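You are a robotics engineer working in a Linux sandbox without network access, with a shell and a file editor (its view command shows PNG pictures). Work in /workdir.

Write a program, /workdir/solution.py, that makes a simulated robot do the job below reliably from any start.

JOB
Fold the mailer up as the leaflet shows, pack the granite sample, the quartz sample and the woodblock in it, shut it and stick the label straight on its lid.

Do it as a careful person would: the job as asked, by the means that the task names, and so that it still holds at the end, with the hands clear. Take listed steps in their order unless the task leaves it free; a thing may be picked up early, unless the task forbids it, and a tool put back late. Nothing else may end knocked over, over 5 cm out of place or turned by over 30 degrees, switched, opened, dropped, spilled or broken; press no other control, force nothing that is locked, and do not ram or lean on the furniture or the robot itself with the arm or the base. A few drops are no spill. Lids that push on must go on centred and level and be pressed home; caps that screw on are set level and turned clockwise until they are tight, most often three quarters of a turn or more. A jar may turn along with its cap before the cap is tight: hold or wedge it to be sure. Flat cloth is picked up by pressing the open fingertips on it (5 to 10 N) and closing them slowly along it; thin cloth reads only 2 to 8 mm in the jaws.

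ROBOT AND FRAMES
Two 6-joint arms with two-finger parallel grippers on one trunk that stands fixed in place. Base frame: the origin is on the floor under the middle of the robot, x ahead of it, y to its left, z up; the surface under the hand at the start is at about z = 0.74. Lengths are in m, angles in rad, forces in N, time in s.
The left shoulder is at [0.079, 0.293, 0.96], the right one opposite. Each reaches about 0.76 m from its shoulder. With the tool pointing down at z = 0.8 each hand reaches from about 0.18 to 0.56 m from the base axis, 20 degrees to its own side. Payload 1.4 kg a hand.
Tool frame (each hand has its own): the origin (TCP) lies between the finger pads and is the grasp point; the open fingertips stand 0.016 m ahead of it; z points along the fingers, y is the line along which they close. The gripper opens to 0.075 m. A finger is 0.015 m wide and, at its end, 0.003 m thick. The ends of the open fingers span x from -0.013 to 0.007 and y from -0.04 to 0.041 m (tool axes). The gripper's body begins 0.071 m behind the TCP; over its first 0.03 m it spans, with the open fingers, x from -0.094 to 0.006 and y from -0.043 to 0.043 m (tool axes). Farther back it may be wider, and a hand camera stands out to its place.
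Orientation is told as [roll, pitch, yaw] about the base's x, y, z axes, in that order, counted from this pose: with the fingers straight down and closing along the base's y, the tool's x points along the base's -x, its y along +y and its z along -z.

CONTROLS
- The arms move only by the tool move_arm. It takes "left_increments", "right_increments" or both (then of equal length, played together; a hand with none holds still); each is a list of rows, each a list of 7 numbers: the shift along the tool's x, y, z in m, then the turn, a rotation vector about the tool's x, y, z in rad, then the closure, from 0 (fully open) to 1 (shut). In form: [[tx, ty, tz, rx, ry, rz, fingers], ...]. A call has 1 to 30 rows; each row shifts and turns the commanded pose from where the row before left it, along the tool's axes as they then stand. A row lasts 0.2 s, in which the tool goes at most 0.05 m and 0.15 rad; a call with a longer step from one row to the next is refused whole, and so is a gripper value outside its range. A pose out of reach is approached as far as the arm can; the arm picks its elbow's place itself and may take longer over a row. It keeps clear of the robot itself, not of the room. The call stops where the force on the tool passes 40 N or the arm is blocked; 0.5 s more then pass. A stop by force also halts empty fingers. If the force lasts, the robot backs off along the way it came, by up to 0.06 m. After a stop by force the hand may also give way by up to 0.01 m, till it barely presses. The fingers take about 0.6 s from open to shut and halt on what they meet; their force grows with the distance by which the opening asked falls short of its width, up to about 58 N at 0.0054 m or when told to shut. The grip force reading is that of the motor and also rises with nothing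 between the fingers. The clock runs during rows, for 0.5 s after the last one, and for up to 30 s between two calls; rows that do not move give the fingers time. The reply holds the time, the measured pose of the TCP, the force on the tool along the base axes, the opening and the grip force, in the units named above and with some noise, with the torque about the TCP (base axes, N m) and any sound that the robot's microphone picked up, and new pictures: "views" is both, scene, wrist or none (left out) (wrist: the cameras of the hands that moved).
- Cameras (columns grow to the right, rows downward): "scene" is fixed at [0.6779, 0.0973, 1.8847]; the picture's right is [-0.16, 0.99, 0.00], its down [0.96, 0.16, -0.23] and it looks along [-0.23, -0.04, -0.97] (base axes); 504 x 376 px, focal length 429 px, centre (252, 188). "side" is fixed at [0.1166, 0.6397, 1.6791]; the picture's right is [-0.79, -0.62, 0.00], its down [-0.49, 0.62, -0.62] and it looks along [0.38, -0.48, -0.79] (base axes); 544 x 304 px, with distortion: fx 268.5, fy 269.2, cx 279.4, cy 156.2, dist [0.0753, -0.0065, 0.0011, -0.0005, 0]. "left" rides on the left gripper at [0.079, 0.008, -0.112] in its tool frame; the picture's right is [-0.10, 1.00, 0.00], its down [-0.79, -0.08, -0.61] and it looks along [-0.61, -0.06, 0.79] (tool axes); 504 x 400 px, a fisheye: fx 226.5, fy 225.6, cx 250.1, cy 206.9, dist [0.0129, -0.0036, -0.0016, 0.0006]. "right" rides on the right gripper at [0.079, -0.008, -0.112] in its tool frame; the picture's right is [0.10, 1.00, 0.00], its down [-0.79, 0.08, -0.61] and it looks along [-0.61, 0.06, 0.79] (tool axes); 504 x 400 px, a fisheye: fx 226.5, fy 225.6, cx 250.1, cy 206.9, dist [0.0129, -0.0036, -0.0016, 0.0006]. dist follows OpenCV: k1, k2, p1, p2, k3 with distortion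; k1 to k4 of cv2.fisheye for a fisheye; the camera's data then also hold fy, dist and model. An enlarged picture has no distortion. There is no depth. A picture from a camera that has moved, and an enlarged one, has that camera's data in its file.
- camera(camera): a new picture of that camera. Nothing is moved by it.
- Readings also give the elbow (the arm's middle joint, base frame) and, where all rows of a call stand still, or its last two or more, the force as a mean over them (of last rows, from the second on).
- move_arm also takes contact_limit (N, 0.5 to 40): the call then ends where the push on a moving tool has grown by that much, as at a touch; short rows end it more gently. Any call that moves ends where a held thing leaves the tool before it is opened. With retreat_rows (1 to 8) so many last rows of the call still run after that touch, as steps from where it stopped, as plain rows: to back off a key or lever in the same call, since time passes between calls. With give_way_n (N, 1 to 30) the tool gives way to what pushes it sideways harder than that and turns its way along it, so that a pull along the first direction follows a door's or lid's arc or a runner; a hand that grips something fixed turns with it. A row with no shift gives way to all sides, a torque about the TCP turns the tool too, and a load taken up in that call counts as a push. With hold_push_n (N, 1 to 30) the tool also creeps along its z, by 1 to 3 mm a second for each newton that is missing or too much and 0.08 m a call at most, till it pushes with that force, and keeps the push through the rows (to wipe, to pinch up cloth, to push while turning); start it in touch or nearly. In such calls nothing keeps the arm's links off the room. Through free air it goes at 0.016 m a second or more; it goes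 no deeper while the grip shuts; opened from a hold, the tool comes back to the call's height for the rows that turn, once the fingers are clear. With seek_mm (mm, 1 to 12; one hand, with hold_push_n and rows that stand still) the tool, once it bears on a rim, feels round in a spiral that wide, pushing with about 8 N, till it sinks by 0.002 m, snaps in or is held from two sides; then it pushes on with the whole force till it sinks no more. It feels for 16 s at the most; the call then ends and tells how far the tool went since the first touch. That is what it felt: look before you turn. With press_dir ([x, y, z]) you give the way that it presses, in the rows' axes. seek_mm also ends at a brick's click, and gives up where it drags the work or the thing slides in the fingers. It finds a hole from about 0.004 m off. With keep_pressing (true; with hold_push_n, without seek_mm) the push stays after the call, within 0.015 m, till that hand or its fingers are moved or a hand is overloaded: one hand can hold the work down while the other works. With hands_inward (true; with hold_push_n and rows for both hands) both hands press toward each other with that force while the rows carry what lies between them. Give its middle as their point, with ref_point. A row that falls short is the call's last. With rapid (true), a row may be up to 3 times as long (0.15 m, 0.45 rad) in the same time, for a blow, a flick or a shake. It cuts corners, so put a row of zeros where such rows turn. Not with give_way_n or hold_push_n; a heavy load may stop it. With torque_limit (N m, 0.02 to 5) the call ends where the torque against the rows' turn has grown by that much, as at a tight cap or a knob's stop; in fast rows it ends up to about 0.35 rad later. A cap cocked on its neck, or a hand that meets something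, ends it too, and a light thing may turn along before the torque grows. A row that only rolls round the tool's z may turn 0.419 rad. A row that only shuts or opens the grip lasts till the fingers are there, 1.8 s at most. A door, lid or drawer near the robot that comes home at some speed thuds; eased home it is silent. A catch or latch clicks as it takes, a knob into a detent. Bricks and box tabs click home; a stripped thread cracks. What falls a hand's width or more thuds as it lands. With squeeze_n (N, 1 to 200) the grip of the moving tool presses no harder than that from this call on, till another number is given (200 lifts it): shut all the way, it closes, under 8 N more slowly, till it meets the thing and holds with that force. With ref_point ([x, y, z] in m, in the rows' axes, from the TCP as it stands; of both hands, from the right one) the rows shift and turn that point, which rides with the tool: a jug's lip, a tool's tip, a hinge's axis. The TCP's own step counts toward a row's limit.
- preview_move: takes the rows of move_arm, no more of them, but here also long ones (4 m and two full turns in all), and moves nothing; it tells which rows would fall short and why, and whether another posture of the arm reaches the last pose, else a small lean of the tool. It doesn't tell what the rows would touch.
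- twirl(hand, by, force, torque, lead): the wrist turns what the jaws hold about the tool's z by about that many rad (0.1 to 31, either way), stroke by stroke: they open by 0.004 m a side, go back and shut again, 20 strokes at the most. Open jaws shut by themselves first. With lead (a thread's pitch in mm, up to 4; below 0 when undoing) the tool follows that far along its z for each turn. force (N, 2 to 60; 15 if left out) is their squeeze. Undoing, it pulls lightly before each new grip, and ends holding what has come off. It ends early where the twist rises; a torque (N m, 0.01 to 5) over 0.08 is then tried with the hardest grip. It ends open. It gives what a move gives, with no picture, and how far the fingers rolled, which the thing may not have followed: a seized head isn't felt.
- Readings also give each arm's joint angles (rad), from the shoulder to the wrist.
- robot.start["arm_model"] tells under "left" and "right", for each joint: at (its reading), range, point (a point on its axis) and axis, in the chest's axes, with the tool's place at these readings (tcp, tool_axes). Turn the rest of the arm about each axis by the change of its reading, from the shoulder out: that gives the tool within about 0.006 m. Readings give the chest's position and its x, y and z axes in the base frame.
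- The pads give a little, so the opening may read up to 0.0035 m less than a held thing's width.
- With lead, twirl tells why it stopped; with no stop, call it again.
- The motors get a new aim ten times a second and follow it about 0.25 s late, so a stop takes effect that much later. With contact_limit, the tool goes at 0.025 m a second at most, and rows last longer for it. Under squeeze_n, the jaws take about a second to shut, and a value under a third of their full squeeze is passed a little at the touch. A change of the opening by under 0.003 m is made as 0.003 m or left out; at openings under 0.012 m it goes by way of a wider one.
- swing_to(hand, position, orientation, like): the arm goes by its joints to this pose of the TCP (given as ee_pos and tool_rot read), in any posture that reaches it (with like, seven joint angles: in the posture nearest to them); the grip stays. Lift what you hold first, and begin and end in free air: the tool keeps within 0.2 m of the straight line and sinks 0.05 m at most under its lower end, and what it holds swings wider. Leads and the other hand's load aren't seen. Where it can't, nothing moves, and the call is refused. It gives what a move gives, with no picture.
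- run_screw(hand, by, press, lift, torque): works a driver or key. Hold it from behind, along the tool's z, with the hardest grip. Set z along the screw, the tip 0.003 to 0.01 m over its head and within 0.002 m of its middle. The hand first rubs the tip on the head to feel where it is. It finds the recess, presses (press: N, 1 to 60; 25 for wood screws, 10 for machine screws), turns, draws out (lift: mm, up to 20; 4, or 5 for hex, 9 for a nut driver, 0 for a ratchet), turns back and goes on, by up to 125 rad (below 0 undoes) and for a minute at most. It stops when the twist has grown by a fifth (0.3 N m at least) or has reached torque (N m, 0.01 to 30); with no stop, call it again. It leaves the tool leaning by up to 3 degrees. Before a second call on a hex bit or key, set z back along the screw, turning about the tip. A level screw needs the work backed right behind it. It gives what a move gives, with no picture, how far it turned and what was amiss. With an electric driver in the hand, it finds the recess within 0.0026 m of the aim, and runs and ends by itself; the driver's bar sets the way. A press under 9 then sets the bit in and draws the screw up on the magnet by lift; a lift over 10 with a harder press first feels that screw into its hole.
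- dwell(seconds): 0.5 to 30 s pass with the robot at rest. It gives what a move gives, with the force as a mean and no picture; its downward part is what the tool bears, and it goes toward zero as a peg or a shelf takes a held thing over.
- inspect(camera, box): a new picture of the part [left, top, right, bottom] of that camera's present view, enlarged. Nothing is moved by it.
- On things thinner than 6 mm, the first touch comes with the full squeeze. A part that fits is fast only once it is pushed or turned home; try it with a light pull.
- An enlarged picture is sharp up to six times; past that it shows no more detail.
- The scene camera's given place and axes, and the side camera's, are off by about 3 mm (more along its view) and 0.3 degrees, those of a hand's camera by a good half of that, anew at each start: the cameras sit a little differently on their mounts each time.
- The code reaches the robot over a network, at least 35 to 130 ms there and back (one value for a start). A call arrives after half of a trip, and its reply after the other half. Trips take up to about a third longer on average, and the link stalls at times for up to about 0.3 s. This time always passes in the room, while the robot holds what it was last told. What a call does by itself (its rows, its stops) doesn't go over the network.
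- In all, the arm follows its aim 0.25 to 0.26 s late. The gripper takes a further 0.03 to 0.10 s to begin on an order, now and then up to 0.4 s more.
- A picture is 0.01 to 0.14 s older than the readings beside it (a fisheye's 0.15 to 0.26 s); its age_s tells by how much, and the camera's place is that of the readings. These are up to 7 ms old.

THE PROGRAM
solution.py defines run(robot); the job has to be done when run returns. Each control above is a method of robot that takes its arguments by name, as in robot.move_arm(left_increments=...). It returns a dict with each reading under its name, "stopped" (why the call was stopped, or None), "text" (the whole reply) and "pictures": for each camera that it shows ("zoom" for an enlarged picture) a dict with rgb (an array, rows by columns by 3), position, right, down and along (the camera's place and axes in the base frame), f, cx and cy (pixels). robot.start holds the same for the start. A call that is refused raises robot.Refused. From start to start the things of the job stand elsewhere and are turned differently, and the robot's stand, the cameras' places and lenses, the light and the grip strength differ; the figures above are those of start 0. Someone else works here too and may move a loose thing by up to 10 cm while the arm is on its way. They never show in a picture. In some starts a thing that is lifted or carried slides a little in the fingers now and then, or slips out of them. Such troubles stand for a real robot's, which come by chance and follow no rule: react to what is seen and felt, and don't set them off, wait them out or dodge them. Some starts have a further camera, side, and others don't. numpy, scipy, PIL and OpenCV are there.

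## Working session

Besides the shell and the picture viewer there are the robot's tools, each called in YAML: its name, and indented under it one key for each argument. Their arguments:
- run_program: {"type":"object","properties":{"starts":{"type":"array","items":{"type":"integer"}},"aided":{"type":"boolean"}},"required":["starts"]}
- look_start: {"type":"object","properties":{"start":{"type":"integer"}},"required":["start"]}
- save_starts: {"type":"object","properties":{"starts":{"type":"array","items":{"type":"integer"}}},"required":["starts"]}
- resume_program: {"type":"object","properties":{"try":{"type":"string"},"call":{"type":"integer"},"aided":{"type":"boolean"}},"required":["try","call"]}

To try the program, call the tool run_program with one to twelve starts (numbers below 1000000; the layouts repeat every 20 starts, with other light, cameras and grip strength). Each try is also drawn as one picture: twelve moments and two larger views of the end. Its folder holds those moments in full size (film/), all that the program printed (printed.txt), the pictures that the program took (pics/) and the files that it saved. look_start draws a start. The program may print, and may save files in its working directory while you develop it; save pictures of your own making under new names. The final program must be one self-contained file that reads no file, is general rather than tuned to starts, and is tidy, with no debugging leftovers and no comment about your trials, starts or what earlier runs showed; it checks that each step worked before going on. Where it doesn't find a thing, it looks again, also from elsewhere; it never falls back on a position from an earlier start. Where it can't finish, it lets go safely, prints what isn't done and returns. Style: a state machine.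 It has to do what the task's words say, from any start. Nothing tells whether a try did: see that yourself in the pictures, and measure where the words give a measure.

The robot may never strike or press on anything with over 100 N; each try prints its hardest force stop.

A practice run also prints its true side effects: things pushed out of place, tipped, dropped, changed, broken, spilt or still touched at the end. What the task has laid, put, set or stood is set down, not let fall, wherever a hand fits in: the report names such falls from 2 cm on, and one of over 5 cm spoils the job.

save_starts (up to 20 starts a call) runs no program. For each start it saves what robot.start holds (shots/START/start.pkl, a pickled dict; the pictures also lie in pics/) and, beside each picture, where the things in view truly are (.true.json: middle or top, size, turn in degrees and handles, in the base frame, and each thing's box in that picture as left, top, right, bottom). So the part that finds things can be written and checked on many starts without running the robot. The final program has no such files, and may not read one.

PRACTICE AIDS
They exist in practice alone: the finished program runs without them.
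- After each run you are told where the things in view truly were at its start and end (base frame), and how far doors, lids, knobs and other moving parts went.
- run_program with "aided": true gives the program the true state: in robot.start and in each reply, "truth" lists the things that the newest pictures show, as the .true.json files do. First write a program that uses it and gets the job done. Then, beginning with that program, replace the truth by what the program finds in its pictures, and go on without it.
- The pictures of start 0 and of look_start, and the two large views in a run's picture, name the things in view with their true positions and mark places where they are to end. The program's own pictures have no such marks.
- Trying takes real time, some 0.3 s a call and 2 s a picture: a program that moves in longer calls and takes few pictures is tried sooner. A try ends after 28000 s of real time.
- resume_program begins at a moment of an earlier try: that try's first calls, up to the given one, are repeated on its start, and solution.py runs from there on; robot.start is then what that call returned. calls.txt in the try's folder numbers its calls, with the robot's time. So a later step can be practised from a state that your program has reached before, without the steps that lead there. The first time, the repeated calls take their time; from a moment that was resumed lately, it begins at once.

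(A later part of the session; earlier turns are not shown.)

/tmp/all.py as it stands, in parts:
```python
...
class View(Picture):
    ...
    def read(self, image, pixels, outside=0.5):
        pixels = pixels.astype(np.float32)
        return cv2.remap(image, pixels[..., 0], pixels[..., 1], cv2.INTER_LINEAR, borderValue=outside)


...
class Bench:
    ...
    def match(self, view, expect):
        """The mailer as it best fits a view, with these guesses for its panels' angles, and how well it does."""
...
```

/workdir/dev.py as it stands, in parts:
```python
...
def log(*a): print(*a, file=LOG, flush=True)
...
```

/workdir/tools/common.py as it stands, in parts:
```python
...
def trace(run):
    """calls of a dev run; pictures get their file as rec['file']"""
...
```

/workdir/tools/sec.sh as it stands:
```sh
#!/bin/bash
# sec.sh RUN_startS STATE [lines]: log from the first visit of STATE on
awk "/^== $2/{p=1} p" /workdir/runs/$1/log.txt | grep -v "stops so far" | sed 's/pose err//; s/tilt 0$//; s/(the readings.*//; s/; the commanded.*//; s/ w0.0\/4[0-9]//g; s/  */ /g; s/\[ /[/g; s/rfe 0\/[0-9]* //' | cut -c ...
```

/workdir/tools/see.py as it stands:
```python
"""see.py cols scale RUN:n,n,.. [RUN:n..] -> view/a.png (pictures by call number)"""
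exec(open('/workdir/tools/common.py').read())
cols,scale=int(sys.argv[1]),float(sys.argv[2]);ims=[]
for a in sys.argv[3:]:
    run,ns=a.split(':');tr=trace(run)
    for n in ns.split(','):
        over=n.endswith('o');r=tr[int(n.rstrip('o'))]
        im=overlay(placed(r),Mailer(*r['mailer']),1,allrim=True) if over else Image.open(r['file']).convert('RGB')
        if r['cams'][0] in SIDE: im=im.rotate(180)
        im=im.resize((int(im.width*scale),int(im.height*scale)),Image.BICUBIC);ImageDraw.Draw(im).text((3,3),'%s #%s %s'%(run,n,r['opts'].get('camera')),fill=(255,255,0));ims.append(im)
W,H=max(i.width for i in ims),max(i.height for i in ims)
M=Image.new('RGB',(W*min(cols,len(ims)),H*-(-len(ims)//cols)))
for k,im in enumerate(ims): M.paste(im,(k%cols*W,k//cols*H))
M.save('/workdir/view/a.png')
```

```bash
cd /workdir; sed -n 148,262p src/e_rig.py; python3 tools/see.py 2 1 065_start151:212,214,216,218 2>&1 | tail -2; ls runs/065_start151/pics | grep png | tr '\n' ' ' | cut -c1-1500
```

```text
            count = math.ceil(max(point.get("rows", 1), np.linalg.norm(b["at"] - a["at"]) / point.get("pace", 0.03),
                                  np.linalg.norm(turn) / 0.12, np.linalg.norm(b["push"] - a["push"]) / 6,
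                                  np.abs(last - first).max() / 0.14,
                                  abs(b["gap"] - a["gap"]) / 0.025) - 1e-9)
            for t in np.arange(1, count + 1) / count:
                out.append({**{key: a[key] + (b[key] - a[key]) * t for key in ("at", "gap", "push")},
                            "tool": a["tool"] @ from_rotvec(turn * t), "pad": b["pad"]})
            a = b
        return out

    def leeway(self, aim, boxes=()):
        """How far (m) the arm stays from the boxes and the trunk at this aim; ten degrees to a joint's stop count as 0.01."""
        room = margin(self.hand, *self.tcp(aim)) / 17.5
        if room <= 0:
            return room
        points, radii = self.bulk(aim)
        return min(room, self.off_trunk(aim), *((box.distance(points) - radii).min() for box in (TRUNK, *boxes)))

    def bulk(self, aim):
        """The centres and radii of balls that stand for the hand and the forearm."""
        joints = chain(self.hand, self.joints(aim))[0]
        points = np.r_[np.linspace(joints[2], joints[3], 6), joints[4:], skin_at(*self.tcp(aim), aim["gap"])]
        return points, np.where(np.arange(len(points)) < 8, 0.045, 0)

    def commands(self, aims):
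        """The poses to command for these aims, with the joints' friction allowed for."""
        out, drag = [], self.drag
        last = self.joints(self.aim)
        for aim in map(self.eased, aims):
            q = self.joints(aim)
            if q[2] < 0.1:
                raise Trouble(f"the {self.hand} hand does not reach there")
            drag = np.clip(drag + (q - last) / 0.006, -1, 1)
            wanted = self.wanted(aim) + drag * FRICTION
            out.append((chain(self.hand, np.clip(wanted, Q_LOW + 0.03, Q_HIGH - 0.03))[2:], drag, aim))
            last = q
        return out

    def place_view(self, view, q):
        """Puts a hand camera's view where it truly was at these joint readings; returns how the errors move it."""
        points, axes, p, R = chain(self.hand, q + self.offsets)
        place = p + R @ (self.camera[0] + self.mount[:3])
        view.position, view.axes = place + self.shift, self.camera[1] @ from_rotvec(self.mount[3:]).T @ R.T
        home_points, home_axes, home, _ = chain(self.hand, self.home + self.offsets)
        moves = np.cross(axes, place - points) - np.cross(home_axes, home - home_points)
        return np.block([[moves.T, R, np.zeros((3, 3)), np.eye(3)], [axes.T, np.zeros((3, 3)), R, np.zeros((3, 3))]])


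class Rig:
    """The robot's two arms and its cameras, all in the true base frame."""

    def __init__(self, robot):
        self.robot = robot
        self.arms = {hand: Arm(hand, robot.start) for hand in SIDE}
        self.scene_error = np.zeros(6)
        self.scene = None
        self.clicks = 0

    def take(self, reading):
        self.clicks += str(reading.get("heard")).count("click")
        for arm in self.arms.values():
            arm.reading = reading

    def rows_for(self, aims):
        """The robot's rows for the hands' aims: for each hand the numbers, the commanded pose, the drag and the aim."""
        rows, poses = [], {hand: self.arms[hand].commanded for hand in aims}
        for plan in zip(*(self.arms[hand].commands(a) for hand, a in aims.items())):
            plan = dict(zip(aims, plan))
            steps = {hand: (plan[hand][0][0] - p, rotvec(R.T @ plan[hand][0][1])) for hand, (p, R) in poses.items()}
            parts = 1 + int(max(max(np.linalg.norm(s) / 0.049, np.linalg.norm(t) / 0.148) for s, t in steps.values()))
            for _ in range(parts):
                row = {}
                for hand, (shift, turn) in steps.items():
                    (p, R), (_, drag, aim) = poses[hand], plan[hand]
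                    poses[hand] = p + shift / parts, R @ from_rotvec(turn / parts)
                    numbers = [*(R.T @ shift / parts), *(turn / parts), np.clip(1 - aim["gap"] / OPEN, 0, 1)]
                    row[hand] = [float(n) for n in numbers], poses[hand], drag, aim
                rows.append(row)
        return rows

    def get_in_step(self, hand):
        """Rows are steps from the robot's commanded pose, which is only roughly known after a stop; a swing sets it anew."""
        arm = self.arms[hand]
        p, R = arm.commanded
        try:
            self.take(self.robot.swing_to(hand=hand, position=p.tolist(), orientation=to_rpy(R).tolist(),
                                          like=list(arm.reading[hand + "_joint angles"])))
            arm.in_step = True
        except self.robot.Refused:
            pass

    def move(self, ways, rest=0, carrying=False, **options):
        """Plays the hands' ways together, then `rest` rows that stand still. Returns False if it was stopped.

        Card that passes out of the jaws stops the robot as a lost load does; unless `carrying`, the move goes on."""
        for hand, arm in self.arms.items():
            if not arm.in_step and not np.any(arm.aim["push"]) and arm.aim["gap"] > arm.width - 0.001 and arm.tip[2] > TABLE + 0.085:
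                self.get_in_step(hand)
        aims = {hand: self.arms[hand].steps(way) for hand, way in ways.items()}
        count = max(map(len, aims.values())) + rest
        rows = self.rows_for({hand: a + a[-1:] * (count - len(a)) for hand, a in aims.items()})
        while rows:
            size = math.ceil(len(rows) / math.ceil(len(rows) / 30))
            chunk, rows = rows[:size], rows[size:]
            try:
                reply = self.robot.move_arm(**{h + "_increments": [r[h][0] for r in chunk] for h in chunk[0]}, **options)
            except self.robot.Refused as refusal:
                raise Trouble(f"a move was refused: {refusal}")
            self.take(reply)
            if reply["stopped"]:
                self.wait(1.0)
            lost = re.search(r"row (\d+).*left the tool", reply["text"])
            if lost and not carrying:
                rows = chunk[min(int(lost[1]), len(chunk) - 1):] + rows
                for arm in self.arms.values():
                                                                                     ~^^^^^^^^
KeyError: 'file'
000_left.png 000_right.png 000_scene.png 000_side.png 006_scene.png 012_scene.png 013_zoom.png 017_left.png 019_left.png 022_left.png 024_left.png 027_left.png 029_left.png 033_right.png 036_right.png 038_right.png 041_right.png 043_right.png 046_right.png 048_zoom.png 051_zoom.png 054_scene.png 060_right.png 067_right.png 069_right.png 072_right.png 078_right.png 081_right.png 085_right.png 093_right.png 095_right.png 098_right.png 103_right.png 105_right.png 109_right.png 115_right.png 117_right.png 124_right.png 141_right.png 146_right.png 152_right.png 154_right.png 159_right.png 164_right.png 168_left.png 174_left.png 176_left.png 181_left.png 186_left.png 190_right.png 194_right.png 199_right.png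 204_right.png 209_right.png 214_left.png 220_left.png 224_left.png 230_left.png 236_left.png 239_right.png 253_left.png 255_left.png 257_left.png 259_left.png 262_left.png 264_left.png 266_left.png 268_left.png 271_left.png 273_left.png 274_left.png 278_left.png 280_left.png 282_left.png 284_left.png 286_left.png 288_left.png 292_left.png 294_left.png 295_left.png 297_left.png 299_left.png 301_left.png 303_left.png 305_left.png 308_left.png 311_left.png 313_left.png 314_left.png 319_left.png 321_left.png 324_left.png 326_left.png 328_left.png 330_left.png 333_left.png 335_left.png 336_left.png 337_left.png 338_right.png 339_zoom.png 344_zoom.png 346_right.png 349_left.png 350_right.png 351_zoom.png 358_zoom.png 361_right.png 364_left.png 365_right.png 366_zoom.png 372_zoom.png 
```

```bash
cd /workdir; cat tools/see.py; sed -n 205,222p runs/065_start151/calls.txt; ls runs/065_start151/pics | grep png | wc -l; sed -n 262,275p src/e_rig.py
```

```text
"""see.py cols scale RUN:n,n,.. [RUN:n..] -> view/a.png (pictures by call number)"""
exec(open('/workdir/tools/common.py').read())
cols,scale=int(sys.argv[1]),float(sys.argv[2]);ims=[]
for a in sys.argv[3:]:
    run,ns=a.split(':');tr=trace(run)
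    for n in ns.split(','):
        over=n.endswith('o');r=tr[int(n.rstrip('o'))]
        im=overlay(placed(r),Mailer(*r['mailer']),1,allrim=True) if over else Image.open(r['file']).convert('RGB')
        if r['cams'][0] in SIDE: im=im.rotate(180)
        im=im.resize((int(im.width*scale),int(im.height*scale)),Image.BICUBIC);ImageDraw.Draw(im).text((3,3),'%s #%s %s'%(run,n,r['opts'].get('camera')),fill=(255,255,0));ims.append(im)
W,H=max(i.width for i in ims),max(i.height for i in ims)
M=Image.new('RGB',(W*min(cols,len(ims)),H*-(-len(ims)//cols)))
for k,im in enumerate(ims): M.paste(im,(k%cols*W,k//cols*H))
M.save('/workdir/view/a.png')
205 418.6 s move_arm
206 420.4 s move_arm
207 422.2 s move_arm
208 424.0 s move_arm
209 425.2 s move_arm
210 428.0 s move_arm
211 429.1 s dwell
212 431.3 s move_arm
213 431.3 s camera
214 436.5 s move_arm
215 436.6 s camera
216 442.2 s move_arm
217 442.3 s camera
218 444.3 s move_arm
219 444.4 s camera
220 446.2 s move_arm
221 446.2 s camera
222 454.8 s dwell
122
                for arm in self.arms.values():
                    arm.commanded, arm.in_step = arm.read_pose, False
                rows = self.rows_for({hand: [row[hand][3] if hand in row else arm.aim for row in rows]
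                                      for hand, arm in self.arms.items()})
                continue
            for hand, (_, *state) in chunk[-1].items():
                self.arms[hand].commanded, self.arms[hand].drag, self.arms[hand].aim = state
            if reply["stopped"] or "out of reach" in reply["text"]:
                for hand in SIDE if reply["stopped"] else chunk[0]:
                    self.arms[hand].let_be()
                return False
        return True

    def go(self, ways, rest=0, **options):
```

```bash
cd /workdir; cat tools/common.py | head -40; python3 - <<'E'
exec(open('/workdir/tools/common.py').read())
tr=trace('065_start151')
print([(n,r['file'].split('/')[-1]) for n,r in tr.items() if 'file' in r and 180<n<260])
for n in (212,214,216):
    r=tr[n]; print(n,r['text'][:300].replace('\n',' | '))
E
```

```text
import sys,json,pickle,glob,os
_src=''.join(open(_f).read() for _f in sorted(glob.glob('/workdir/src/[a-y]_*.py')));open('/tmp/all.py','w').write(_src);exec(compile(_src,'/tmp/all.py','exec'))

from PIL import Image,ImageDraw
np.set_printoptions(precision=4,suppress=True,linewidth=200)
def load(f):
    f=f[:-4] if f.endswith('.png') else f
    d=json.load(open(f+'.json'));d['rgb']=np.array(Image.open(f+'.png').convert('RGB'));return Picture(d)
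def plane(pic,o,a,b,ra,rb,res,grid=0.01):
    A,B=np.meshgrid(np.arange(ra[0],ra[1],res),np.arange(rb[1],rb[0],-res))
    im=Image.fromarray(pic.sample(o+A[...,None]*a+B[...,None]*b))
    if grid:
        d=ImageDraw.Draw(im,'RGBA')
        for k in range(int(np.ceil(ra[0]/grid)),int(ra[1]/grid)+1):
            x=(k*grid-ra[0])/res;d.line([x,0,x,im.height],fill=(0,255,255,160 if k%5==0 else 50))
            if k%2==0:d.text((x+1,0),str(round(k*grid*1000)),fill=(255,255,0))
        for k in range(int(np.ceil(rb[0]/grid)),int(rb[1]/grid)+1):
            y=(rb[1]-k*grid)/res;d.line([0,y,im.width,y],fill=(0,255,255,160 if k%5==0 else 50))
            if k%2==0:d.text((0,y),str(round(k*grid*1000)),fill=(255,255,0))
    return im
HALF=np.array([(0,-111),(8,-114),(11,-122),(100.5,-122),(100.5,-120.5),(130,-118.5),(155,-104),(155,-61.5),(167,-60.5),(167,-56.5),(234.5,-53.5),(234.5,53.5),(167,56.5),(167,60.5),(155,61.5),(155,104),(130,118.5),(100.5,120.5),(100,126.5),(110,131),(120,139),(130,150),(138,161),(146.5,174),(146.5,211.5),(92.5,230),(92.5,237),(87.5,237),(87.5,272),(86,280),(81,287.5),(74,292.5),(65,294)])*1e-3
OUT=np.r_[HALF,HALF[::-1]*[-1,1]]
def truth(i):
    th={}
    for f in glob.glob(f'/workdir/shots/{i}/pics/*.true.json'):
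        for e in json.load(open(f))['things']: th[e['name']]=e
    return th
def loadv(f):
    f=f[:-4] if f.endswith('.png') else f
    d=json.load(open(f+'.json'));d['rgb']=np.array(Image.open(f+'.png').convert('RGB'));return View(d)
def overlay(v,m,scale=2,guess=None,allrim=False):
    im=Image.fromarray(v.rgb).resize((v.rgb.shape[1]*scale,v.rgb.shape[0]*scale),Image.BICUBIC);d=ImageDraw.Draw(im)
    def dots(px,col):
        for x,y in (px+0.5)*scale-0.5: d.rectangle([x-.5,y-.5,x+.5,y+.5],fill=col)
    if guess: dots(outline_points(v,guess)[2],(255,255,0))
    if allrim:
        fr=list(m.frames().values());dots(v.project(np.array([fr[n][1]+fr[n][0][:,:2]@uv*MM for n,uv in zip(RIM_PANEL,RIM_PLACE)])),(0,255,255))
    _,P,px,ac=outline_points(v,m)
    if len(px):
        e=find_edges(v,px,ac,3);ok=np.abs(e)<1.2;dots(px[ok],(0,255,0));dots(px[~ok],(255,0,0))
[(183, '220_left.png'), (187, '224_left.png'), (192, '230_left.png'), (197, '236_left.png'), (200, '239_right.png'), (213, '253_left.png'), (215, '255_left.png'), (217, '257_left.png'), (219, '259_left.png'), (221, '262_left.png'), (223, '264_left.png'), (225, '266_left.png'), (227, '268_left.png'), (230, '271_left.png'), (232, '273_left.png'), (233, '274_left.png'), (236, '278_left.png'), (238, '280_left.png'), (240, '282_left.png'), (242, '284_left.png'), (244, '286_left.png'), (246, '288_left.png'), (249, '292_left.png'), (251, '294_left.png'), (252, '295_left.png'), (254, '297_left.png'), (256, '299_left.png'), (258, '301_left.png')]
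212 t: 431.3 | left_ee_pos: [0.383, 0.2415, 0.9017] | left_tool_rot: [-0.044, -0.474, -0.183] | left_wrist_force: [-0.7, -0.8, 0.2] | left_mean force: [1.14, -0.1, -0.09] | left_ft_torque: [0.0, 0.02, 0.02] | left_width: 0.0242 | left_finger_force: 0.1 | left_joint angles: [0.155, 0.007, 0.0, 2.162, 0.499, 1.515, -0.02
214 t: 436.5 | left_ee_pos: [0.3931, 0.209, 0.8692] | left_tool_rot: [0.105, -0.457, -0.185] | left_wrist_force: [-0.3, 9.0, 2.3] | left_ft_torque: [-0.06, -0.01, 0.07] | left_width: 0.069 | left_finger_force: 0.0 | left_joint angles: [0.332, 0.148, 0.0, 2.145, 0.408, 1.74, 0.133] | left_elbow: [0.116, 0.281, 1.2211] | r
216 t: 442.2 | left_ee_pos: [0.3742, 0.157, 0.8008] | left_tool_rot: [-0.766, -0.283, 0.351] | left_wrist_force: [-1.2, 2.8, 4.0] | left_ft_torque: [-0.19, -0.01, -0.06] | left_width: 0.0698 | left_finger_force: 0.6 | left_joint angles: [0.112, 0.368, 0.0, 2.487, -0.328, 1.011, 0.529] | left_elbow: [0.174, 0.287, 1.206
```

```bash
cd /workdir; python3 tools/see.py 2 1.3 065_start151:213o,215,217,233
```

```text
(no output)
```

View /workdir/view/a.png

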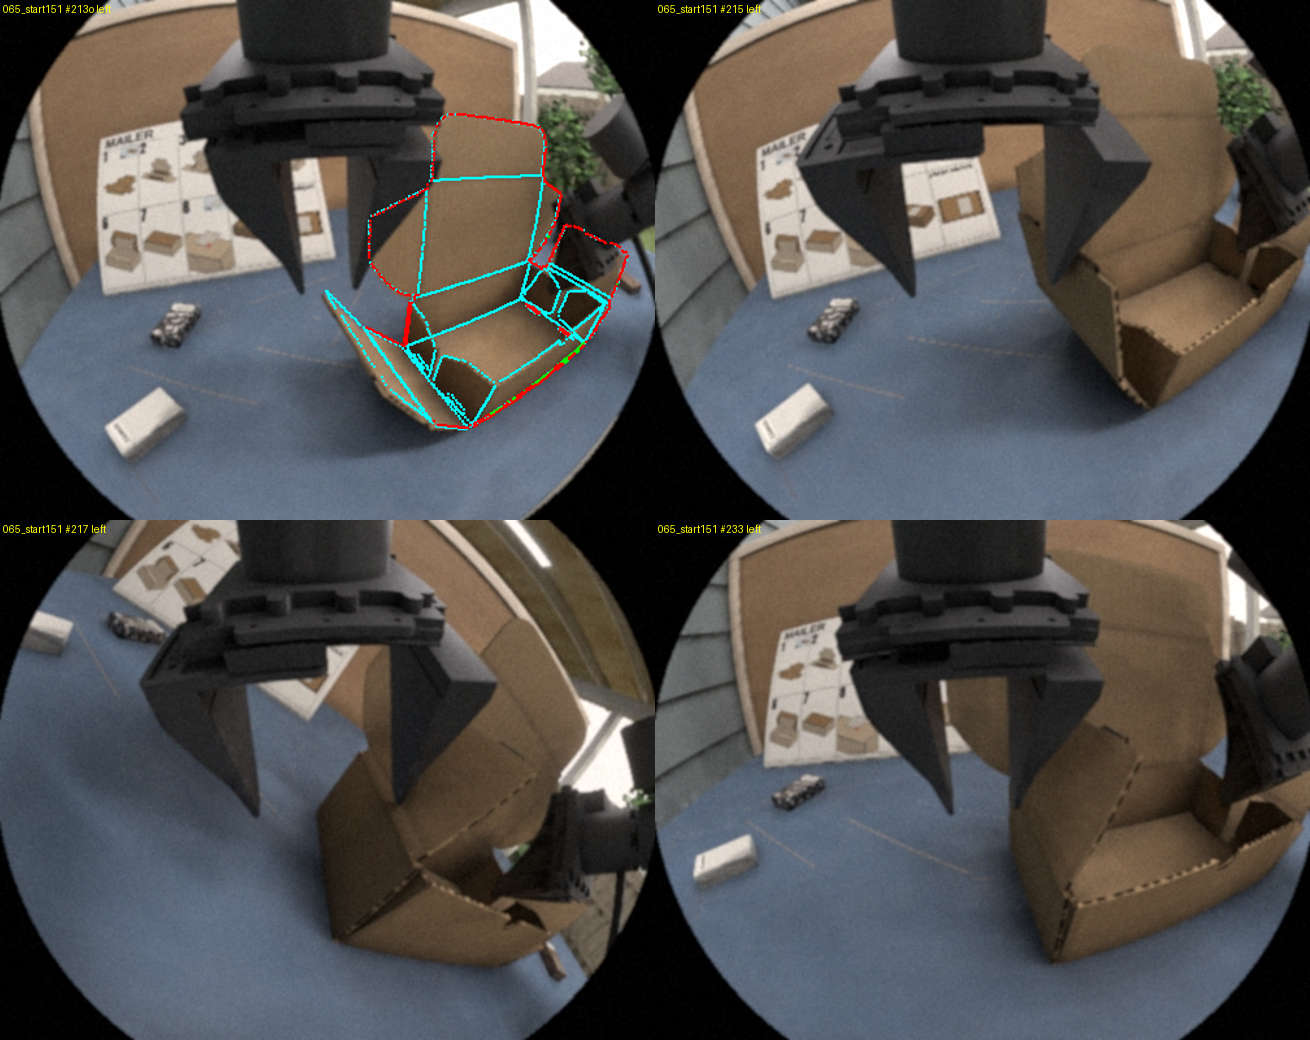

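```bash
cd /workdir; python3 - <<'E'
import re,glob
exec(open('/workdir/tools/common.py').read())
for d in sorted(glob.glob('runs/06[345]_*')):
    if not os.path.exists(d+'/log.txt'): continue
    L=open(d+'/log.txt').read().split('\n')
    k=[i for i,l in enumerate(L) if l.startswith('== first_side')]
    if not k: continue
    k=k[0]; out=[]
    for l in L[k-3:k]:
        m=re.match(r'(\w+) #\d+ t(\d+) ([lr]) (\[.*?\]) d(\[.*?\]) F(\[.*?\]) w(\S+)',l)
        f=lambda s:','.join(s[1:-1].split())
        if m: out.append('%s d%-8s F%-9s'%(m.group(1)[:2],f(m.group(5)),f(m.group(6)))); w=m.group(7)
    n0=int(re.search(r'#(\d+)',L[k]).group(1))
    tr=trace(d[5:]); b=[]
    for n in range(n0-3,n0+22):
        if n in tr and tr[n].get('truth') and tr[n]['cams']:
            t={e['name']:e for e in tr[n]['truth']}
            if 'mailer back wall' in t: b.append('%d:%.1f'%(n-n0,t['mailer back wall']['now']))
            if 'mailer lid' in t: b.append('L%.1f'%t['mailer lid']['now'])
    print(d[5:8],d[-3:],' '.join(out),w,' '.join(b))
E
```

```text
063 101 cr d1,-3,1   F-1,-2,-6  pr d2,-1,2   F0,1,-13   he d2,-2,1   F-1,1,-13  1.9/52 -3:89.3 L-0.0 -2:89.3 L-0.0 -1:89.3 L-0.0 2:89.3
063 103 cr d-1,-3,0  F-1,-1,-7  pr d0,-2,-1  F0,2,-12   he d1,-3,-2  F-2,2,-11  2.0/56 -3:91.3 L-1.0 -2:91.3 L-1.0 -1:91.3 L-1.0 2:91.3
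063 105 cr d1,-2,1   F-1,-1,-6  pr d2,-1,2   F-2,2,-14  he d2,-2,1   F-3,2,-13  2.0/51 -3:90.2 L-1.2 -2:90.2 L-1.2 -1:90.2 L-1.2 2:90.2
063 106 cr d0,-2,1   F-1,-2,-7  pr d1,-2,0   F-1,3,-14  he d1,-2,0   F-2,3,-14  2.0/56 -3:91.4 L-1.4 -2:91.4 L-1.4 -1:91.4 L-1.4 2:91.5
063 110 cr d-1,-3,0  F0,-3,-5   pr d-1,-2,0  F0,1,-10   he d0,-5,-2  F0,1,-9    2.4/23 -3:90.9 L-1.4 -2:90.9 L-1.4 -1:90.9 L-1.4 2:91.1 4:91.2
063 111 cr d-2,-2,0  F1,-3,-3   pr d-2,-3,-1 F1,-1,-9   he d-1,-3,-1 F0,0,-9    2.0/50 -3:89.4 L-1.1 -2:89.4 L-1.1 -1:89.4 L-1.1 2:89.5
063 112 cr d-3,-2,2  F-1,-1,-13 pr d-2,0,2   F-1,3,-15  he d-1,-2,1  F-1,3,-12  2.3/19 -3:91.7 L-1.4 -2:91.7 L-1.4 -1:91.7 L-1.4 2:91.9
063 114 cr d-2,-2,0  F0,-1,-8   pr d-1,-3,-2 F-1,1,-12  he d0,-3,-2  F-2,2,-11  2.0/57 -3:90.9 L-1.4 -2:90.9 L-1.4 -1:90.9 L-1.4 2:91.0
063 115 cr d-1,-4,0  F0,-2,-5   pr d0,-5,-2  F0,0,-10   he d0,-4,-2  F0,0,-11   1.8/57 -3:89.2 L-1.1 -2:89.2 L-1.1 -1:89.2 L-1.1 2:89.2
063 116 cr d0,-2,1   F0,-4,-8   pr d0,-1,0   F-1,2,-12  he d0,-2,-1  F-1,2,-11  2.3/23 -3:91.1 L-1.4 -2:91.1 L-1.4 -1:91.2 L-1.4 2:91.6
063 117 cr d-2,-3,0  F0,-2,-5   pr d-1,-3,-2 F-1,0,-11  he d-1,-4,-2 F-1,1,-12  1.9/59 -3:89.7 L-1.2 -2:89.7 L-1.2 -1:89.7 L-1.2 2:89.7
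063 118 cr d-3,-2,0  F0,-2,-5   pr d-3,-3,-2 F0,1,-11   he d-2,-4,-2 F-1,2,-10  2.0/60 -3:90.3 L-1.1 -2:90.3 L-1.1 -1:90.3 L-1.1 2:90.4 L-1.0 L-1.0
064 120 cr d-4,-4,3  F-1,0,-10  pr d-3,-4,1  F0,2,-13   he d-2,-4,1  F-1,2,-12  1.9/57 2:90.0
064 122 cr d2,1,3    F-1,-3,-8  pr d2,1,3    F0,1,-13   he d4,0,2    F-2,3,-12  1.9/57 2:89.9
064 123 cr d2,4,-2   F0,-5,-2   pr d1,1,-6   F0,-1,-6   he d2,1,-6   F-1,-1,-7  2.1/56 2:90.8
064 124 cr d-2,-2,2  F1,-2,-5   pr d-3,-2,0  F1,0,-10   he d-2,-3,0  F0,1,-11   2.0/59 2:90.3
064 126 cr d1,-1,-1  F0,-4,-7   pr d1,-1,-2  F-1,1,-11  he d3,-2,-3  F-2,1,-10  2.2/21 2:90.7
064 127 cr d1,-5,0   F-2,-2,-8  pr d1,-4,0   F-1,2,-12  he d1,-5,0   F-1,2,-13  2.4/20 2:90.8
064 128 cr d-1,-1,1  F-1,-3,-9  pr d-1,0,1   F-1,3,-14  he d-1,-1,0  F-1,2,-12  2.3/22 2:91.6
064 129 cr d0,-2,1   F-1,-1,-6  pr d2,-2,0   F-1,2,-12  he d2,-2,0   F-2,2,-12  1.9/55 2:90.3
064 132 cr d-1,-3,-1 F0,-3,-5   pr d0,-3,-2  F-1,2,-11  he d1,-3,-2  F-2,1,-11  1.9/50 2:89.8
064 133 cr d0,-2,1   F-1,-4,-6  pr d0,-2,-1  F0,1,-12   he d1,-3,-1  F-2,2,-13  2.0/57 2:89.3
064 139 cr d-1,-3,0  F0,-2,-5   pr d-1,-2,-1 F0,0,-11   he d-1,-2,0  F-1,0,-12  1.9/51 2:89.9
065 141 cr d1,-2,3   F-2,-1,-9  pr d2,-2,3   F-1,3,-15  he d2,-3,1   F-1,3,-14  2.3/20 2:92.2
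065 143 cr d-1,-3,-1 F0,-2,-6   pr d0,-3,-1  F0,2,-13   he d0,-2,-1  F-1,1,-14  2.0/56 2:91.3
065 145 cr d1,-4,1   F-1,-1,-7  pr d2,-3,1   F-1,1,-13  he d1,-3,1   F-1,2,-14  2.0/51 2:89.5
065 146 cr d0,1,1    F0,-3,-4   pr d0,-1,-2  F-1,0,-13  he d1,-1,-2  F-2,1,-13  2.0/57 2:90.3
065 150 cr d-2,-2,0  F1,-3,-6   pr d-1,-3,-3 F0,0,-10   he d-1,-3,-3 F-1,1,-10  1.9/53 2:90.4
065 151 cr d-2,0,3   F0,-3,-7   pr d-1,1,2   F-1,1,-12  he d0,-1,1   F-1,1,-11  2.3/21 2:91.7 4:92.3
065 152 cr d-1,-3,2  F-2,-1,-6  pr d-1,-3,1  F-1,2,-12  he d0,-3,1   F-2,2,-12  2.1/50 2:89.3
065 154 cr d-4,-4,1  F0,-2,-9   pr d-2,-3,0  F0,2,-13   he d-1,-4,-1 F-1,2,-12  2.0/58 2:90.6
065 155 cr d-1,-1,-1 F0,-3,-4   pr d-1,-2,-2 F0,0,-11   he d0,-2,-2  F-1,0,-12  2.0/57 2:89.6
065 156 cr d0,-3,-2  F-1,-3,-2  pr d1,-2,-1  F0,0,-12   he d1,-1,-1  F-1,0,-12  2.2/57 2:89.4
065 157 cr d-3,-1,1  F0,-1,-5   pr d-2,-3,-2 F-1,1,-12  he d-1,-3,-2 F-2,1,-12  1.8/59 2:91.3
065 158 cr d-4,-5,1  F-1,-5,-8  pr d-2,-4,1  F-1,2,-11  he d-1,-4,0  F-1,2,-10  2.2/23 2:91.3
```

```bash
cd /workdir; tools/sec.sh 065_start141 first_side 12 200 | cut -c1-190 | head -14; python3 - <<'E'
exec(open('/workdir/tools/common.py').read())
tr=trace('065_start141')
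print([(n,r['file'].split('/')[-1]) for n,r in tr.items() if 'file' in r and 186<n<215])
for n in range(186,215):
    r=tr[n]
    if r['cams']: print(n,{e['name'][7:]:round(e['now'],1) for e in r['truth'] if 'now' in e})
E
python3 tools/see.py 2 1.3 065_start141:191,193,197,199
```

```text
== first_side #187 t390
 look #189 left n=252 back 92/92 lo 36/? rbe 85/88 ro 41/36 [2.1 4.5 -0.4] 1.0 
stood #191 t395 l [81 -12 112] d[0 0 -2] F[-2 0 0] w70.3/0 r [-100 13 41] d[-1 -3 1] F[0 2 -13] w2.3/20 | lo=80 lt=44 li=8 lw=-4 rfe=81 rbe=88 ro=36 rt=28 ri=1 | [2.1 3.5 -1.4] 1.0 
tipped #193 t400 l [79 -12 79] d[-5 -2 -1] F[1 -1 -3] w70.7/1 r [-100 13 41] d[-2 -3 2] F[1 3 -14] w2.3/20 | lfe=88 lbe=89 lo=78 lt=77 li=14 rfe=81 rbe=88 ro=36 rt=28 ri=1 | [2.1 3.5 -0.4] 0
 TEXT #194 stopped in row 7 (left hand): the held thing left the tool
embraced #197 t405 l [85 -12 73] d[7 4 0] F[-5 0 -4] w29.6/1 r [-100 13 41] d[-8 -1 2] F[2 0 -13] w2.3/20 | lfe=88 lbe=89 lo=78 lt=72 li=25 rfe=81 rbe=88 ro=36 rt=28 | [-5.1 -1.3 -0.4] 2.0 
creasing #199 t407 l [87 -12 62] d[6 6 7] F[-10 3 -15] w27.7/12 r [-100 13 41] d[-8 -1 1] F[1 0 -12] w2.3/20 | lfe=88 lbe=89 lo=80 lt=76 li=27 rfe=81 rbe=88 ro=36 rt=28 | [-5.1 -1.3 -0.4] 2.
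creased #201 t415 l [87 -12 62] d[5 6 7] F[-8 2 -13] w27.7/11 r [-100 13 41] d[-8 -1 2] F[2 1 -13] w2.3/20 | lfe=88 lbe=89 lo=81 lt=75 li=27 rfe=81 rbe=89 ro=36 rt=28 | [-6.1 -1.2 -0.4] 2.0 
rolling #203 t417 l [72 -12 50] d[-2 3 4] F[-2 1 -7] w33.8/3 r [-100 13 41] d[-8 -1 1] F[2 1 -13] w2.3/21 | lfe=89 lbe=89 lo=85 lt=73 li=57 rfe=81 rbe=89 ro=36 rt=28 | [-6.1 -1.2 -0.4] 2.0 
rolled #205 t420 l [98 -12 22] d[-4 0 -1] F[0 0 -1] w14.4/5 r [-100 13 41] d[-8 0 2] F[2 0 -13] w2.3/20 | lfe=90 lbe=90 lo=90 lt=72 li=102 rfe=81 rbe=89 ro=36 rt=28 | [-6.1 -1.2 -0.4] 2.0 
 TEXT #206 stopped in row 3 (left hand): the held thing left the tool
pinched 13 #210 t426 l [99 -12 24] d[-2 -2 0] F[1 0 0] w8.7/35 r [-100 13 41] d[-7 -1 1] F[1 0 -12] w2.3/20 | lfe=90 lbe=90 lo=90 lt=69 li=111 rfe=81 rbe=88 ro=36 rt=28 | [-4.1 -0.3 -1.4] 1.
[(189, '226_left.png'), (191, '228_left.png'), (193, '231_left.png'), (197, '235_left.png'), (199, '237_left.png'), (201, '239_left.png'), (203, '241_left.png'), (205, '243_left.png'), (210, '249_left.png'), (212, '251_left.png'), (214, '253_left.png')]
189 {'right back ear': 87.9, 'right front ear': 81.1, 'right outer wall': 36.0, 'right wall top': 28.0, 'right inner wall': 1.1, 'right lid wing': 0.2, 'left inner wall': 2.5, 'back wall': 92.2, 'front wall': 87.0, 'left lid wing': 0.8}
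191 {'right back ear': 87.9, 'right front ear': 81.1, 'right outer wall': 35.9, 'left inner wall': 7.8, 'right wall top': 28.0, 'left wall top': 44.0, 'left lid wing': -3.7, 'right inner wall': 1.1, 'right lid wing': 0.1, 'left outer wall': 79.9}
193 {'left wall top': 77.3, 'left inner wall': 13.7, 'right back ear': 88.1, 'left front ear': 88.0, 'left outer wall': 77.5, 'right front ear': 81.1, 'right outer wall': 35.9, 'right wall top': 28.0, 'left back ear': 89.2, 'right inner wall': 1.1}
197 {'left wall top': 71.5, 'right back ear': 88.3, 'right front ear': 80.9, 'right outer wall': 35.9, 'left front ear': 88.1, 'left outer wall': 78.2, 'left inner wall': 24.9, 'right wall top': 28.0, 'left back ear': 89.2, 'right inner wall': 1.0}
199 {'left wall top': 75.6, 'right back ear': 88.5, 'right front ear': 80.9, 'left front ear': 88.3, 'left outer wall': 80.1, 'right outer wall': 35.9, 'left inner wall': 26.7, 'right wall top': 28.0, 'left back ear': 89.2, 'right inner wall': 1.0}
201 {'left wall top': 75.3, 'right back ear': 88.8, 'right front ear': 80.9, 'left front ear': 88.4, 'left outer wall': 80.7, 'right outer wall': 35.9, 'left inner wall': 26.7, 'right wall top': 27.9, 'left back ear': 89.2, 'right inner wall': 1.0}
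203 {'left wall top': 72.6, 'left inner wall': 56.6, 'left front ear': 88.9, 'right back ear': 89.0, 'left outer wall': 85.0, 'right front ear': 80.9, 'right outer wall': 35.9, 'right wall top': 27.9, 'left back ear': 89.3, 'right inner wall': 1.0}
205 {'left front ear': 89.5, 'left inner wall': 101.9, 'left outer wall': 89.5, 'right back ear': 89.0, 'left wall top': 71.8, 'right front ear': 80.9, 'right outer wall': 35.9, 'right wall top': 27.9, 'left back ear': 89.5, 'right inner wall': 1.0}
210 {'left front ear': 89.6, 'left inner wall': 110.7, 'left outer wall': 90.0, 'right back ear': 88.3, 'left wall top': 69.3, 'right front ear': 80.9, 'right outer wall': 35.9, 'right wall top': 27.9, 'left back ear': 89.6, 'right inner wall': 1.0}
212 {'left front ear': 89.6, 'left inner wall': 110.5, 'left outer wall': 90.0, 'right back ear': 88.3, 'left wall top': 69.6, 'right front ear': 80.9, 'right outer wall': 35.9, 'right wall top': 27.9, 'left back ear': 89.6, 'right inner wall': 1.0}
214 {'left front ear': 89.6, 'left inner wall': 110.2, 'left outer wall': 90.0, 'right back ear': 88.3, 'left wall top': 69.9, 'right front ear': 80.9, 'right outer wall': 35.9, 'right wall top': 27.9, 'left back ear': 89.6, 'right inner wall': 1.0}
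```

View /workdir/view/a.png

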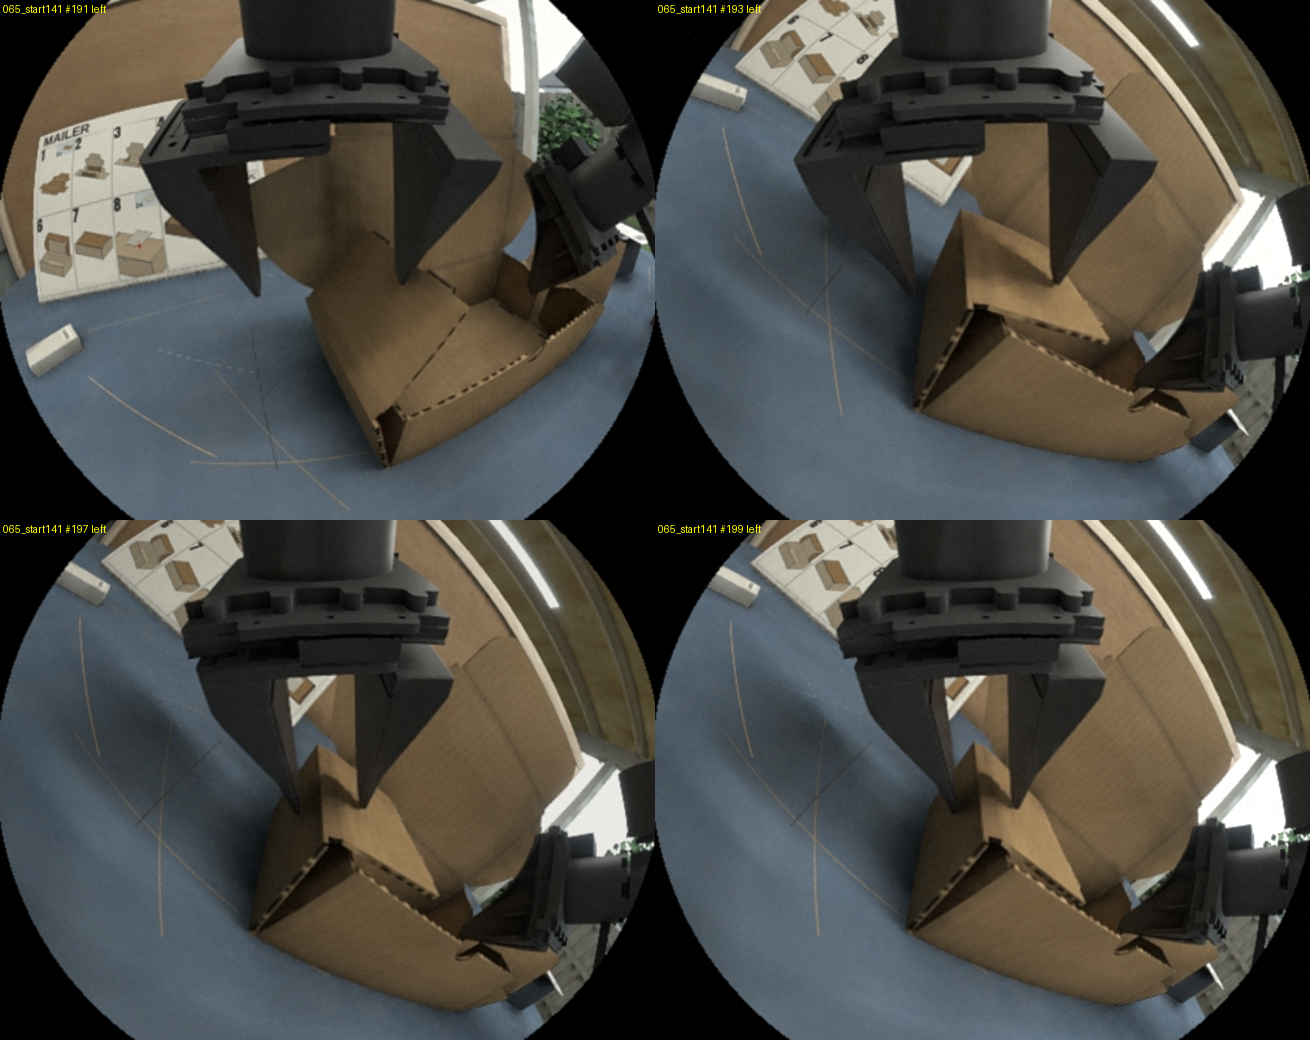

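```bash
cd /workdir; for d in runs/05[5-9]_* runs/06*_*; do [ -f $d/log.txt ] && echo "$(basename $d) $(awk '/^== /{s=$2} s=="back_wall" && /^(gripped|pressed|== back)/' $d/log.txt | sed -E 's/^== back_wall.*/|/; s/^(gripped [0-9]+|pressed) #[0-9]+ t[0-9]+ r \[[^]]*\] d\[[^]]*\] F\[[^]]*\] (w[0-9.\/]+).*/\1 \2/' | sed 's/gripped /g/; s/pressed/p/' | tr '\n' ' ')"; done | grep g | cut -c1-150
```

```text
056_start22 | g#236 t456 r [104 105  41] d[ 4 -5 -7] F[0 0 0] w4.3/2 l [ 45 -15   4] d[ 4 -5  1] F[  2   1 -24] w0.0/42 | fron=84 lfe=84 rfe=80 rbe=80
056_start25 | g#258 t496 r [104 105  41] d[ 2  2 -1] F[0 0 0] w2.9/6 l [ 45 -15   4] d[ 0 -4  4] F[  1   1 -23] w0.0/39 | fron=84 lfe=83 rfe=86 rbe=83
056_start27 | g#284 t536 r [104 105  41] d[ 3 -3 -6] F[0 0 0] w2.8/6 l [ 45 -15   4] d[ 5 -4 -1] F[  3   1 -26] w0.0/43 | fron=81 lfe=82 rfe=73 rbe=84
060_start40 | g2 w2.7/6 g7 w2.7/6 g12 w2.7/11 p w2.1/58 | | | 
060_start42 | g2 w2.7/7 g7 w2.7/6 g12 w2.7/10 p w2.0/58 
060_start43 | g2 w2.7/6 g7 w2.7/6 g12 w2.7/11 p w2.0/56 
060_start49 | g2 w3.1/4 g7 w3.1/4 g12 w2.7/13 p w2.0/55 
060_start51 | g2 w2.8/6 g7 w2.8/5 g12 w2.8/10 p w2.0/50 | | | 
061_start60 | g2 w2.2/20 p w2.6/19 | g2 w2.6/20 p w2.6/20 | g2 w2.9/6 g7 w2.9/6 g12 w2.6/11 p w1.9/58 
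061_start61 | g2 w2.9/6 g7 w2.9/6 g12 w2.7/10 p w1.9/53 
061_start62 | g2 w2.4/19 p w2.4/19 
061_start64 | g2 w2.3/23 p w2.3/23 
061_start65 | g2 w2.1/19 | g2 w2.8/6 g7 w2.8/5 g12 w2.8/10 p w2.1/51 | g2 w2.8/6 g7 w2.8/6 g12 w2.8/9 p w2.1/51 | g2 w2.8/6 g7 w2.8/6 g12 w2.8/9 p w2.
061_start66 | g2 w2.8/6 g7 w2.8/6 g12 w2.5/11 p w1.8/56 | g2 w2.8/6 g7 w3.0/6 g12 w2.8/11 p w2.1/56 | g2 w3.0/6 g7 w3.0/7 g12 w2.8/10 p w2.1/55 
061_start68 | g2 w2.8/5 g7 w2.8/5 g12 w2.8/10 p w2.1/50 
061_start76 | g2 w2.5/22 p w2.4/23 | g2 w2.8/6 g7 w2.8/6 g12 w2.8/11 p w2.2/56 | g2 w2.8/6 g7 w2.8/6 g12 w2.8/11 p w2.0/57 
062_start80 | g2 w2.6/5 g7 w2.6/5 g12 w2.2/15 p w1.9/58 
062_start81 | g2 w2.7/6 g7 w2.7/6 g12 w2.7/10 p w2.1/53 
062_start83 | g2 w2.2/20 p w2.4/20 
062_start85 | g2 w2.9/6 g7 w2.9/5 g12 w2.6/9 p w1.9/51 | g2 w2.9/5 g7 w2.9/5 g12 w2.6/10 p w1.9/51 | g2 w2.4/18 p w2.4/19 | g2 w3.4/2 g7 w2.6/8 p w2.2
062_start86 | g2 w2.7/6 g7 w2.7/6 g12 w2.5/11 p w1.9/56 | g2 w2.4/29 p w2.2/29 | g2 w2.9/6 g7 w2.9/6 g12 w2.7/10 p w1.9/56 | g2 w2.9/6 g7 w2.9/5 g12 w
062_start87 | g2 w2.4/28 | g2 w2.7/7 g7 w2.7/6 g12 w2.7/11 p w1.9/58 
062_start89 | g2 w2.5/21 p w2.5/20 
062_start96 | g2 w0.0/44 p w0.0/44 | g2 w0.0/34 p w0.0/33 | g2 w0.0/44 p w0.0/43 | g2 w0.0/11 p w0.0/11 | g2 w0.0/44 p w0.0/44 
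062_start99 | g2 w2.6/6 g7 w2.6/5 g12 w2.6/10 p w2.0/51 | g2 w2.6/6 g7 w2.6/6 g12 w2.6/10 p w2.0/51 | g2 w2.3/26 p w2.0/51 | g2 w2.6/6 g7 w2.6/5 g12 w
063_start101 | g2 w2.9/6 g7 w2.9/5 g12 w2.6/9 p w1.9/53 
063_start103 | g2 w2.7/6 g7 w2.7/6 g12 w2.4/11 p w2.0/56 | g2 w2.4/22 p w2.4/21 
063_start105 | g2 w2.8/5 g7 w2.8/5 g12 w2.6/12 p w2.0/52 
063_start106 | g2 w2.7/6 g7 w2.7/6 g12 w2.5/10 p w2.0/56 | g2 w2.7/6 g7 w2.7/6 g12 w2.7/10 p w2.0/56 | | g2 w0.0/0 g7 w0.0/0 g12 w0.0/0 | g2 w0.0/16 |
063_start110 | g2 w2.4/24 p w2.4/24 | g2 w2.4/21 p w2.4/21 | g2 w2.7/6 g7 w2.7/6 g12 w2.7/10 p w2.2/53 | g2 w2.7/6 g7 w2.7/6 g12 w2.7/10 p w1.9/53 
063_start111 | g2 w2.7/6 g7 w2.7/6 g12 w2.7/9 p w2.0/50 
063_start112 | g2 w2.3/18 p w2.3/18 | g2 w2.9/5 g7 w2.9/5 g12 w2.9/10 | g2 w2.9/6 g7 w2.9/6 g12 w2.9/10 | g2 w2.9/5 g7 w2.9/5 g12 w2.9/9 | g2 w2.6/5 g
063_start114 | g2 w2.7/7 g7 w2.7/6 g12 w2.7/11 p w2.0/57 
063_start115 | g2 w2.8/6 g7 w2.8/7 g12 w2.8/10 p w2.1/57 
063_start116 | g2 w2.3/22 p w2.3/22 
063_start117 | g2 w4.2/1 g7 w2.6/10 p w1.9/59 
063_start118 | g2 w3.0/3 g7 w2.6/9 p w2.0/60 
064_start120 | g2 w2.6/6 g7 w2.6/6 g12 w2.4/11 p w1.9/58 | g2 w2.9/6 g7 w2.9/6 g12 w2.6/11 p w1.9/58 
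064_start122 | g2 w2.9/6 g7 w2.9/6 g12 w2.7/10 p w1.9/57 | g2 w2.9/6 g7 w2.9/6 g12 w2.7/11 p w1.9/57 | g2 w2.9/6 g7 w2.9/6 g12 w2.7/11 p w1.9/57 
064_start123 | g2 w2.3/24 | g2 w0.0/28 | g2 w3.0/6 g7 w3.0/6 g12 w2.9/10 | g2 w3.0/4 g7 w2.9/4 g12 w2.7/14 p w2.1/56 | g2 w2.9/6 g7 w2.9/6 g12 w2.7/11
064_start124 | g2 w2.7/6 g7 w2.7/6 g12 w2.5/11 p w2.0/58 | | g2 w2.9/6 g7 w2.9/6 g12 w2.6/11 p w2.0/59 
064_start126 | g2 w2.4/22 p w2.2/21 | g2 w2.5/22 p w2.2/21 | g2 w2.8/6 g7 w2.8/6 g12 w2.7/10 p w2.0/56 
064_start127 | g2 w2.4/19 p w2.4/19 
064_start128 | g2 w2.3/23 p w2.3/22 | g2 w2.6/18 p w2.6/18 
064_start129 | g2 w2.7/6 g7 w2.7/6 g12 w2.7/10 p w1.9/55 
064_start132 | g2 w2.7/6 g7 w2.7/6 g12 w2.7/12 p w1.9/50 
064_start133 | g2 w2.8/6 g7 w2.8/6 g12 w2.8/11 p w2.0/57 | g2 w2.5/19 p w2.2/57 | g2 w2.8/6 g7 w2.8/6 g12 w2.8/11 p w2.0/58 
064_start139 | g2 w2.9/6 g7 w2.9/6 g12 w2.6/10 p w1.9/51 
065_start141 | g2 w2.3/19 p w2.3/20 | g2 w2.7/6 g7 w2.7/6 g12 w2.7/10 p w1.9/53 
065_start143 | g2 w2.7/6 g7 w2.7/6 g12 w2.7/11 p w2.0/56 
065_start145 | g2 w2.8/5 g7 w2.8/5 g12 w2.7/9 p w2.0/51 | g2 w2.8/6 g7 w2.8/6 g12 w2.7/10 p w2.1/51 
065_start146 | g2 w2.9/6 g7 w2.9/6 g12 w2.6/10 p w2.0/56 
065_start150 | g2 w2.9/6 g7 w2.9/6 g12 w2.6/10 p w1.9/53 
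065_start151 | g2 w2.3/20 p w2.3/21 | | | | 
065_start152 | g2 w2.6/5 g7 w2.6/5 g12 w2.6/9 p w2.1/50 
065_start154 | g2 w2.6/7 g7 w2.6/7 g12 w2.3/14 p w2.0/57 
065_start155 | g2 w2.8/6 g7 w2.8/6 g12 w2.8/10 p w2.0/57 
065_start156 | g2 w2.9/6 g7 w2.9/7 g12 w2.9/11 p w2.2/57 
065_start157 | g2 w2.8/6 g7 w2.8/7 g12 w2.4/11 p w1.8/59 
065_start158 | g2 w2.2/23 p w2.2/24 
```

```bash
cd /workdir; tools/sec.sh 065_start151 back_wall 14 250 | tail -32 | cut -c1-250; sed -n 1,200p runs/065_start151/log.txt | grep -n "TROUBLE the left" -A6 | cut -c1-260
```

```text
== back_wall #198 t404
 look #200 right n=252 rbe 84/84 ro 42/38 [-1.1 1.2 -0.2] 0.0 
hold l [45 -15 4] d[-2 -2 3] F[2 2 -23] w0.0/36
gripped 2 #203 t414 r [104 105 41] d[0 5 0] F[0 0 0] w2.3/20 l [45 -15 4] d[-1 -2 3] F[1 1 -24] w0.0/36
cranked #204 t417 r [108 78 58] d[0 9 -1] F[0 -7 4] w2.3/21 l [45 -15 4] d[0 0 4] F[2 6 -24] w0.0/37
cranked #205 t419 r [108 51 60] d[-2 3 2] F[0 -7 -2] w2.3/21 l [45 -15 4] d[0 0 4] F[2 6 -22] w0.0/36
cranked #206 t420 r [105 31 53] d[-1 -8 -4] F[1 -7 -2] w2.3/21 l [45 -15 4] d[1 0 5] F[2 7 -25] w0.0/36
cranked #207 t422 r [101 17 41] d[-2 0 3] F[0 -3 -7] w2.3/21 l [45 -15 4] d[0 -1 3] F[2 5 -24] w0.0/36
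pressed #209 t425 r [101 17 41] d[-1 1 2] F[-1 1 -12] w2.3/21 l [45 -15 4] d[0 -3 2] F[2 2 -25] w0.0/36
held #210 t428 r [101 17 41] d[0 -1 1] F[-1 1 -11] w2.3/21
== first_side #211 t429
 look #213 left n=126 back 94/92 lo 40/? rbe 84/88 ro 42/38 [-5.4 2. -0.3] 0.1 
stood #215 t436 l [96 -12 116] d[45 2 -5] F[-9 0 -2] w69.0/0 r [-105 15 41] d[-10 2 0] F[3 1 -13] w2.7/23 | back=92 lt=18 li=4 rfe=81 rbe=88 ro=38 rt=30 ri=1 | [-15.4 -0.9 -3.3] 0.1 tilt 2
tipped #217 t442 l [79 -12 79] d[2 -12 -7] F[-3 1 -4] w69.8/1 r [-105 15 41] d[-17 3 0] F[2 0 -10] w2.7/22 | lfe=89 lbe=89 lo=85 lt=22 rfe=81 rbe=94 ro=38 rt=30 ri=1 | [-29.4 2.1 -0.3] -2.9 
138:TROUBLE the left side's tabs do not click home
139-failed #292 t575 l [102 -20  88] d[3 0 1] F[0 0 0] w30.0/0 r [-105   15   41] d[-15   5   0] F[  3   1 -12] w2.7/22 | lfe=90 lo=90 lt=22 li=2 lw=-6 rfe=81 rbe=95 ro=38 rt=30 ri=1 | pose err [-28.4   2.1  -0.3] -3.9 tilt 0
140-  look #298 None n=407 lo 88/51 li 82/2 ro 42/38 pose err [-1.5 -0.4  0. ] 0.1 tilt 0
141-== back_wall #298 t588
142-  look #300 right n=139 lfe 89/84 rbe 84/84 ro 42/38 pose err [-1.2  0.5 -0.2] 0.3 tilt 0
143-   TEXT #301 stopped in row 13 (left hand): the arm was blocked (hand on something outside); the commanded pose is now the measured one
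144-TROUBLE a move was stopped on its way
```

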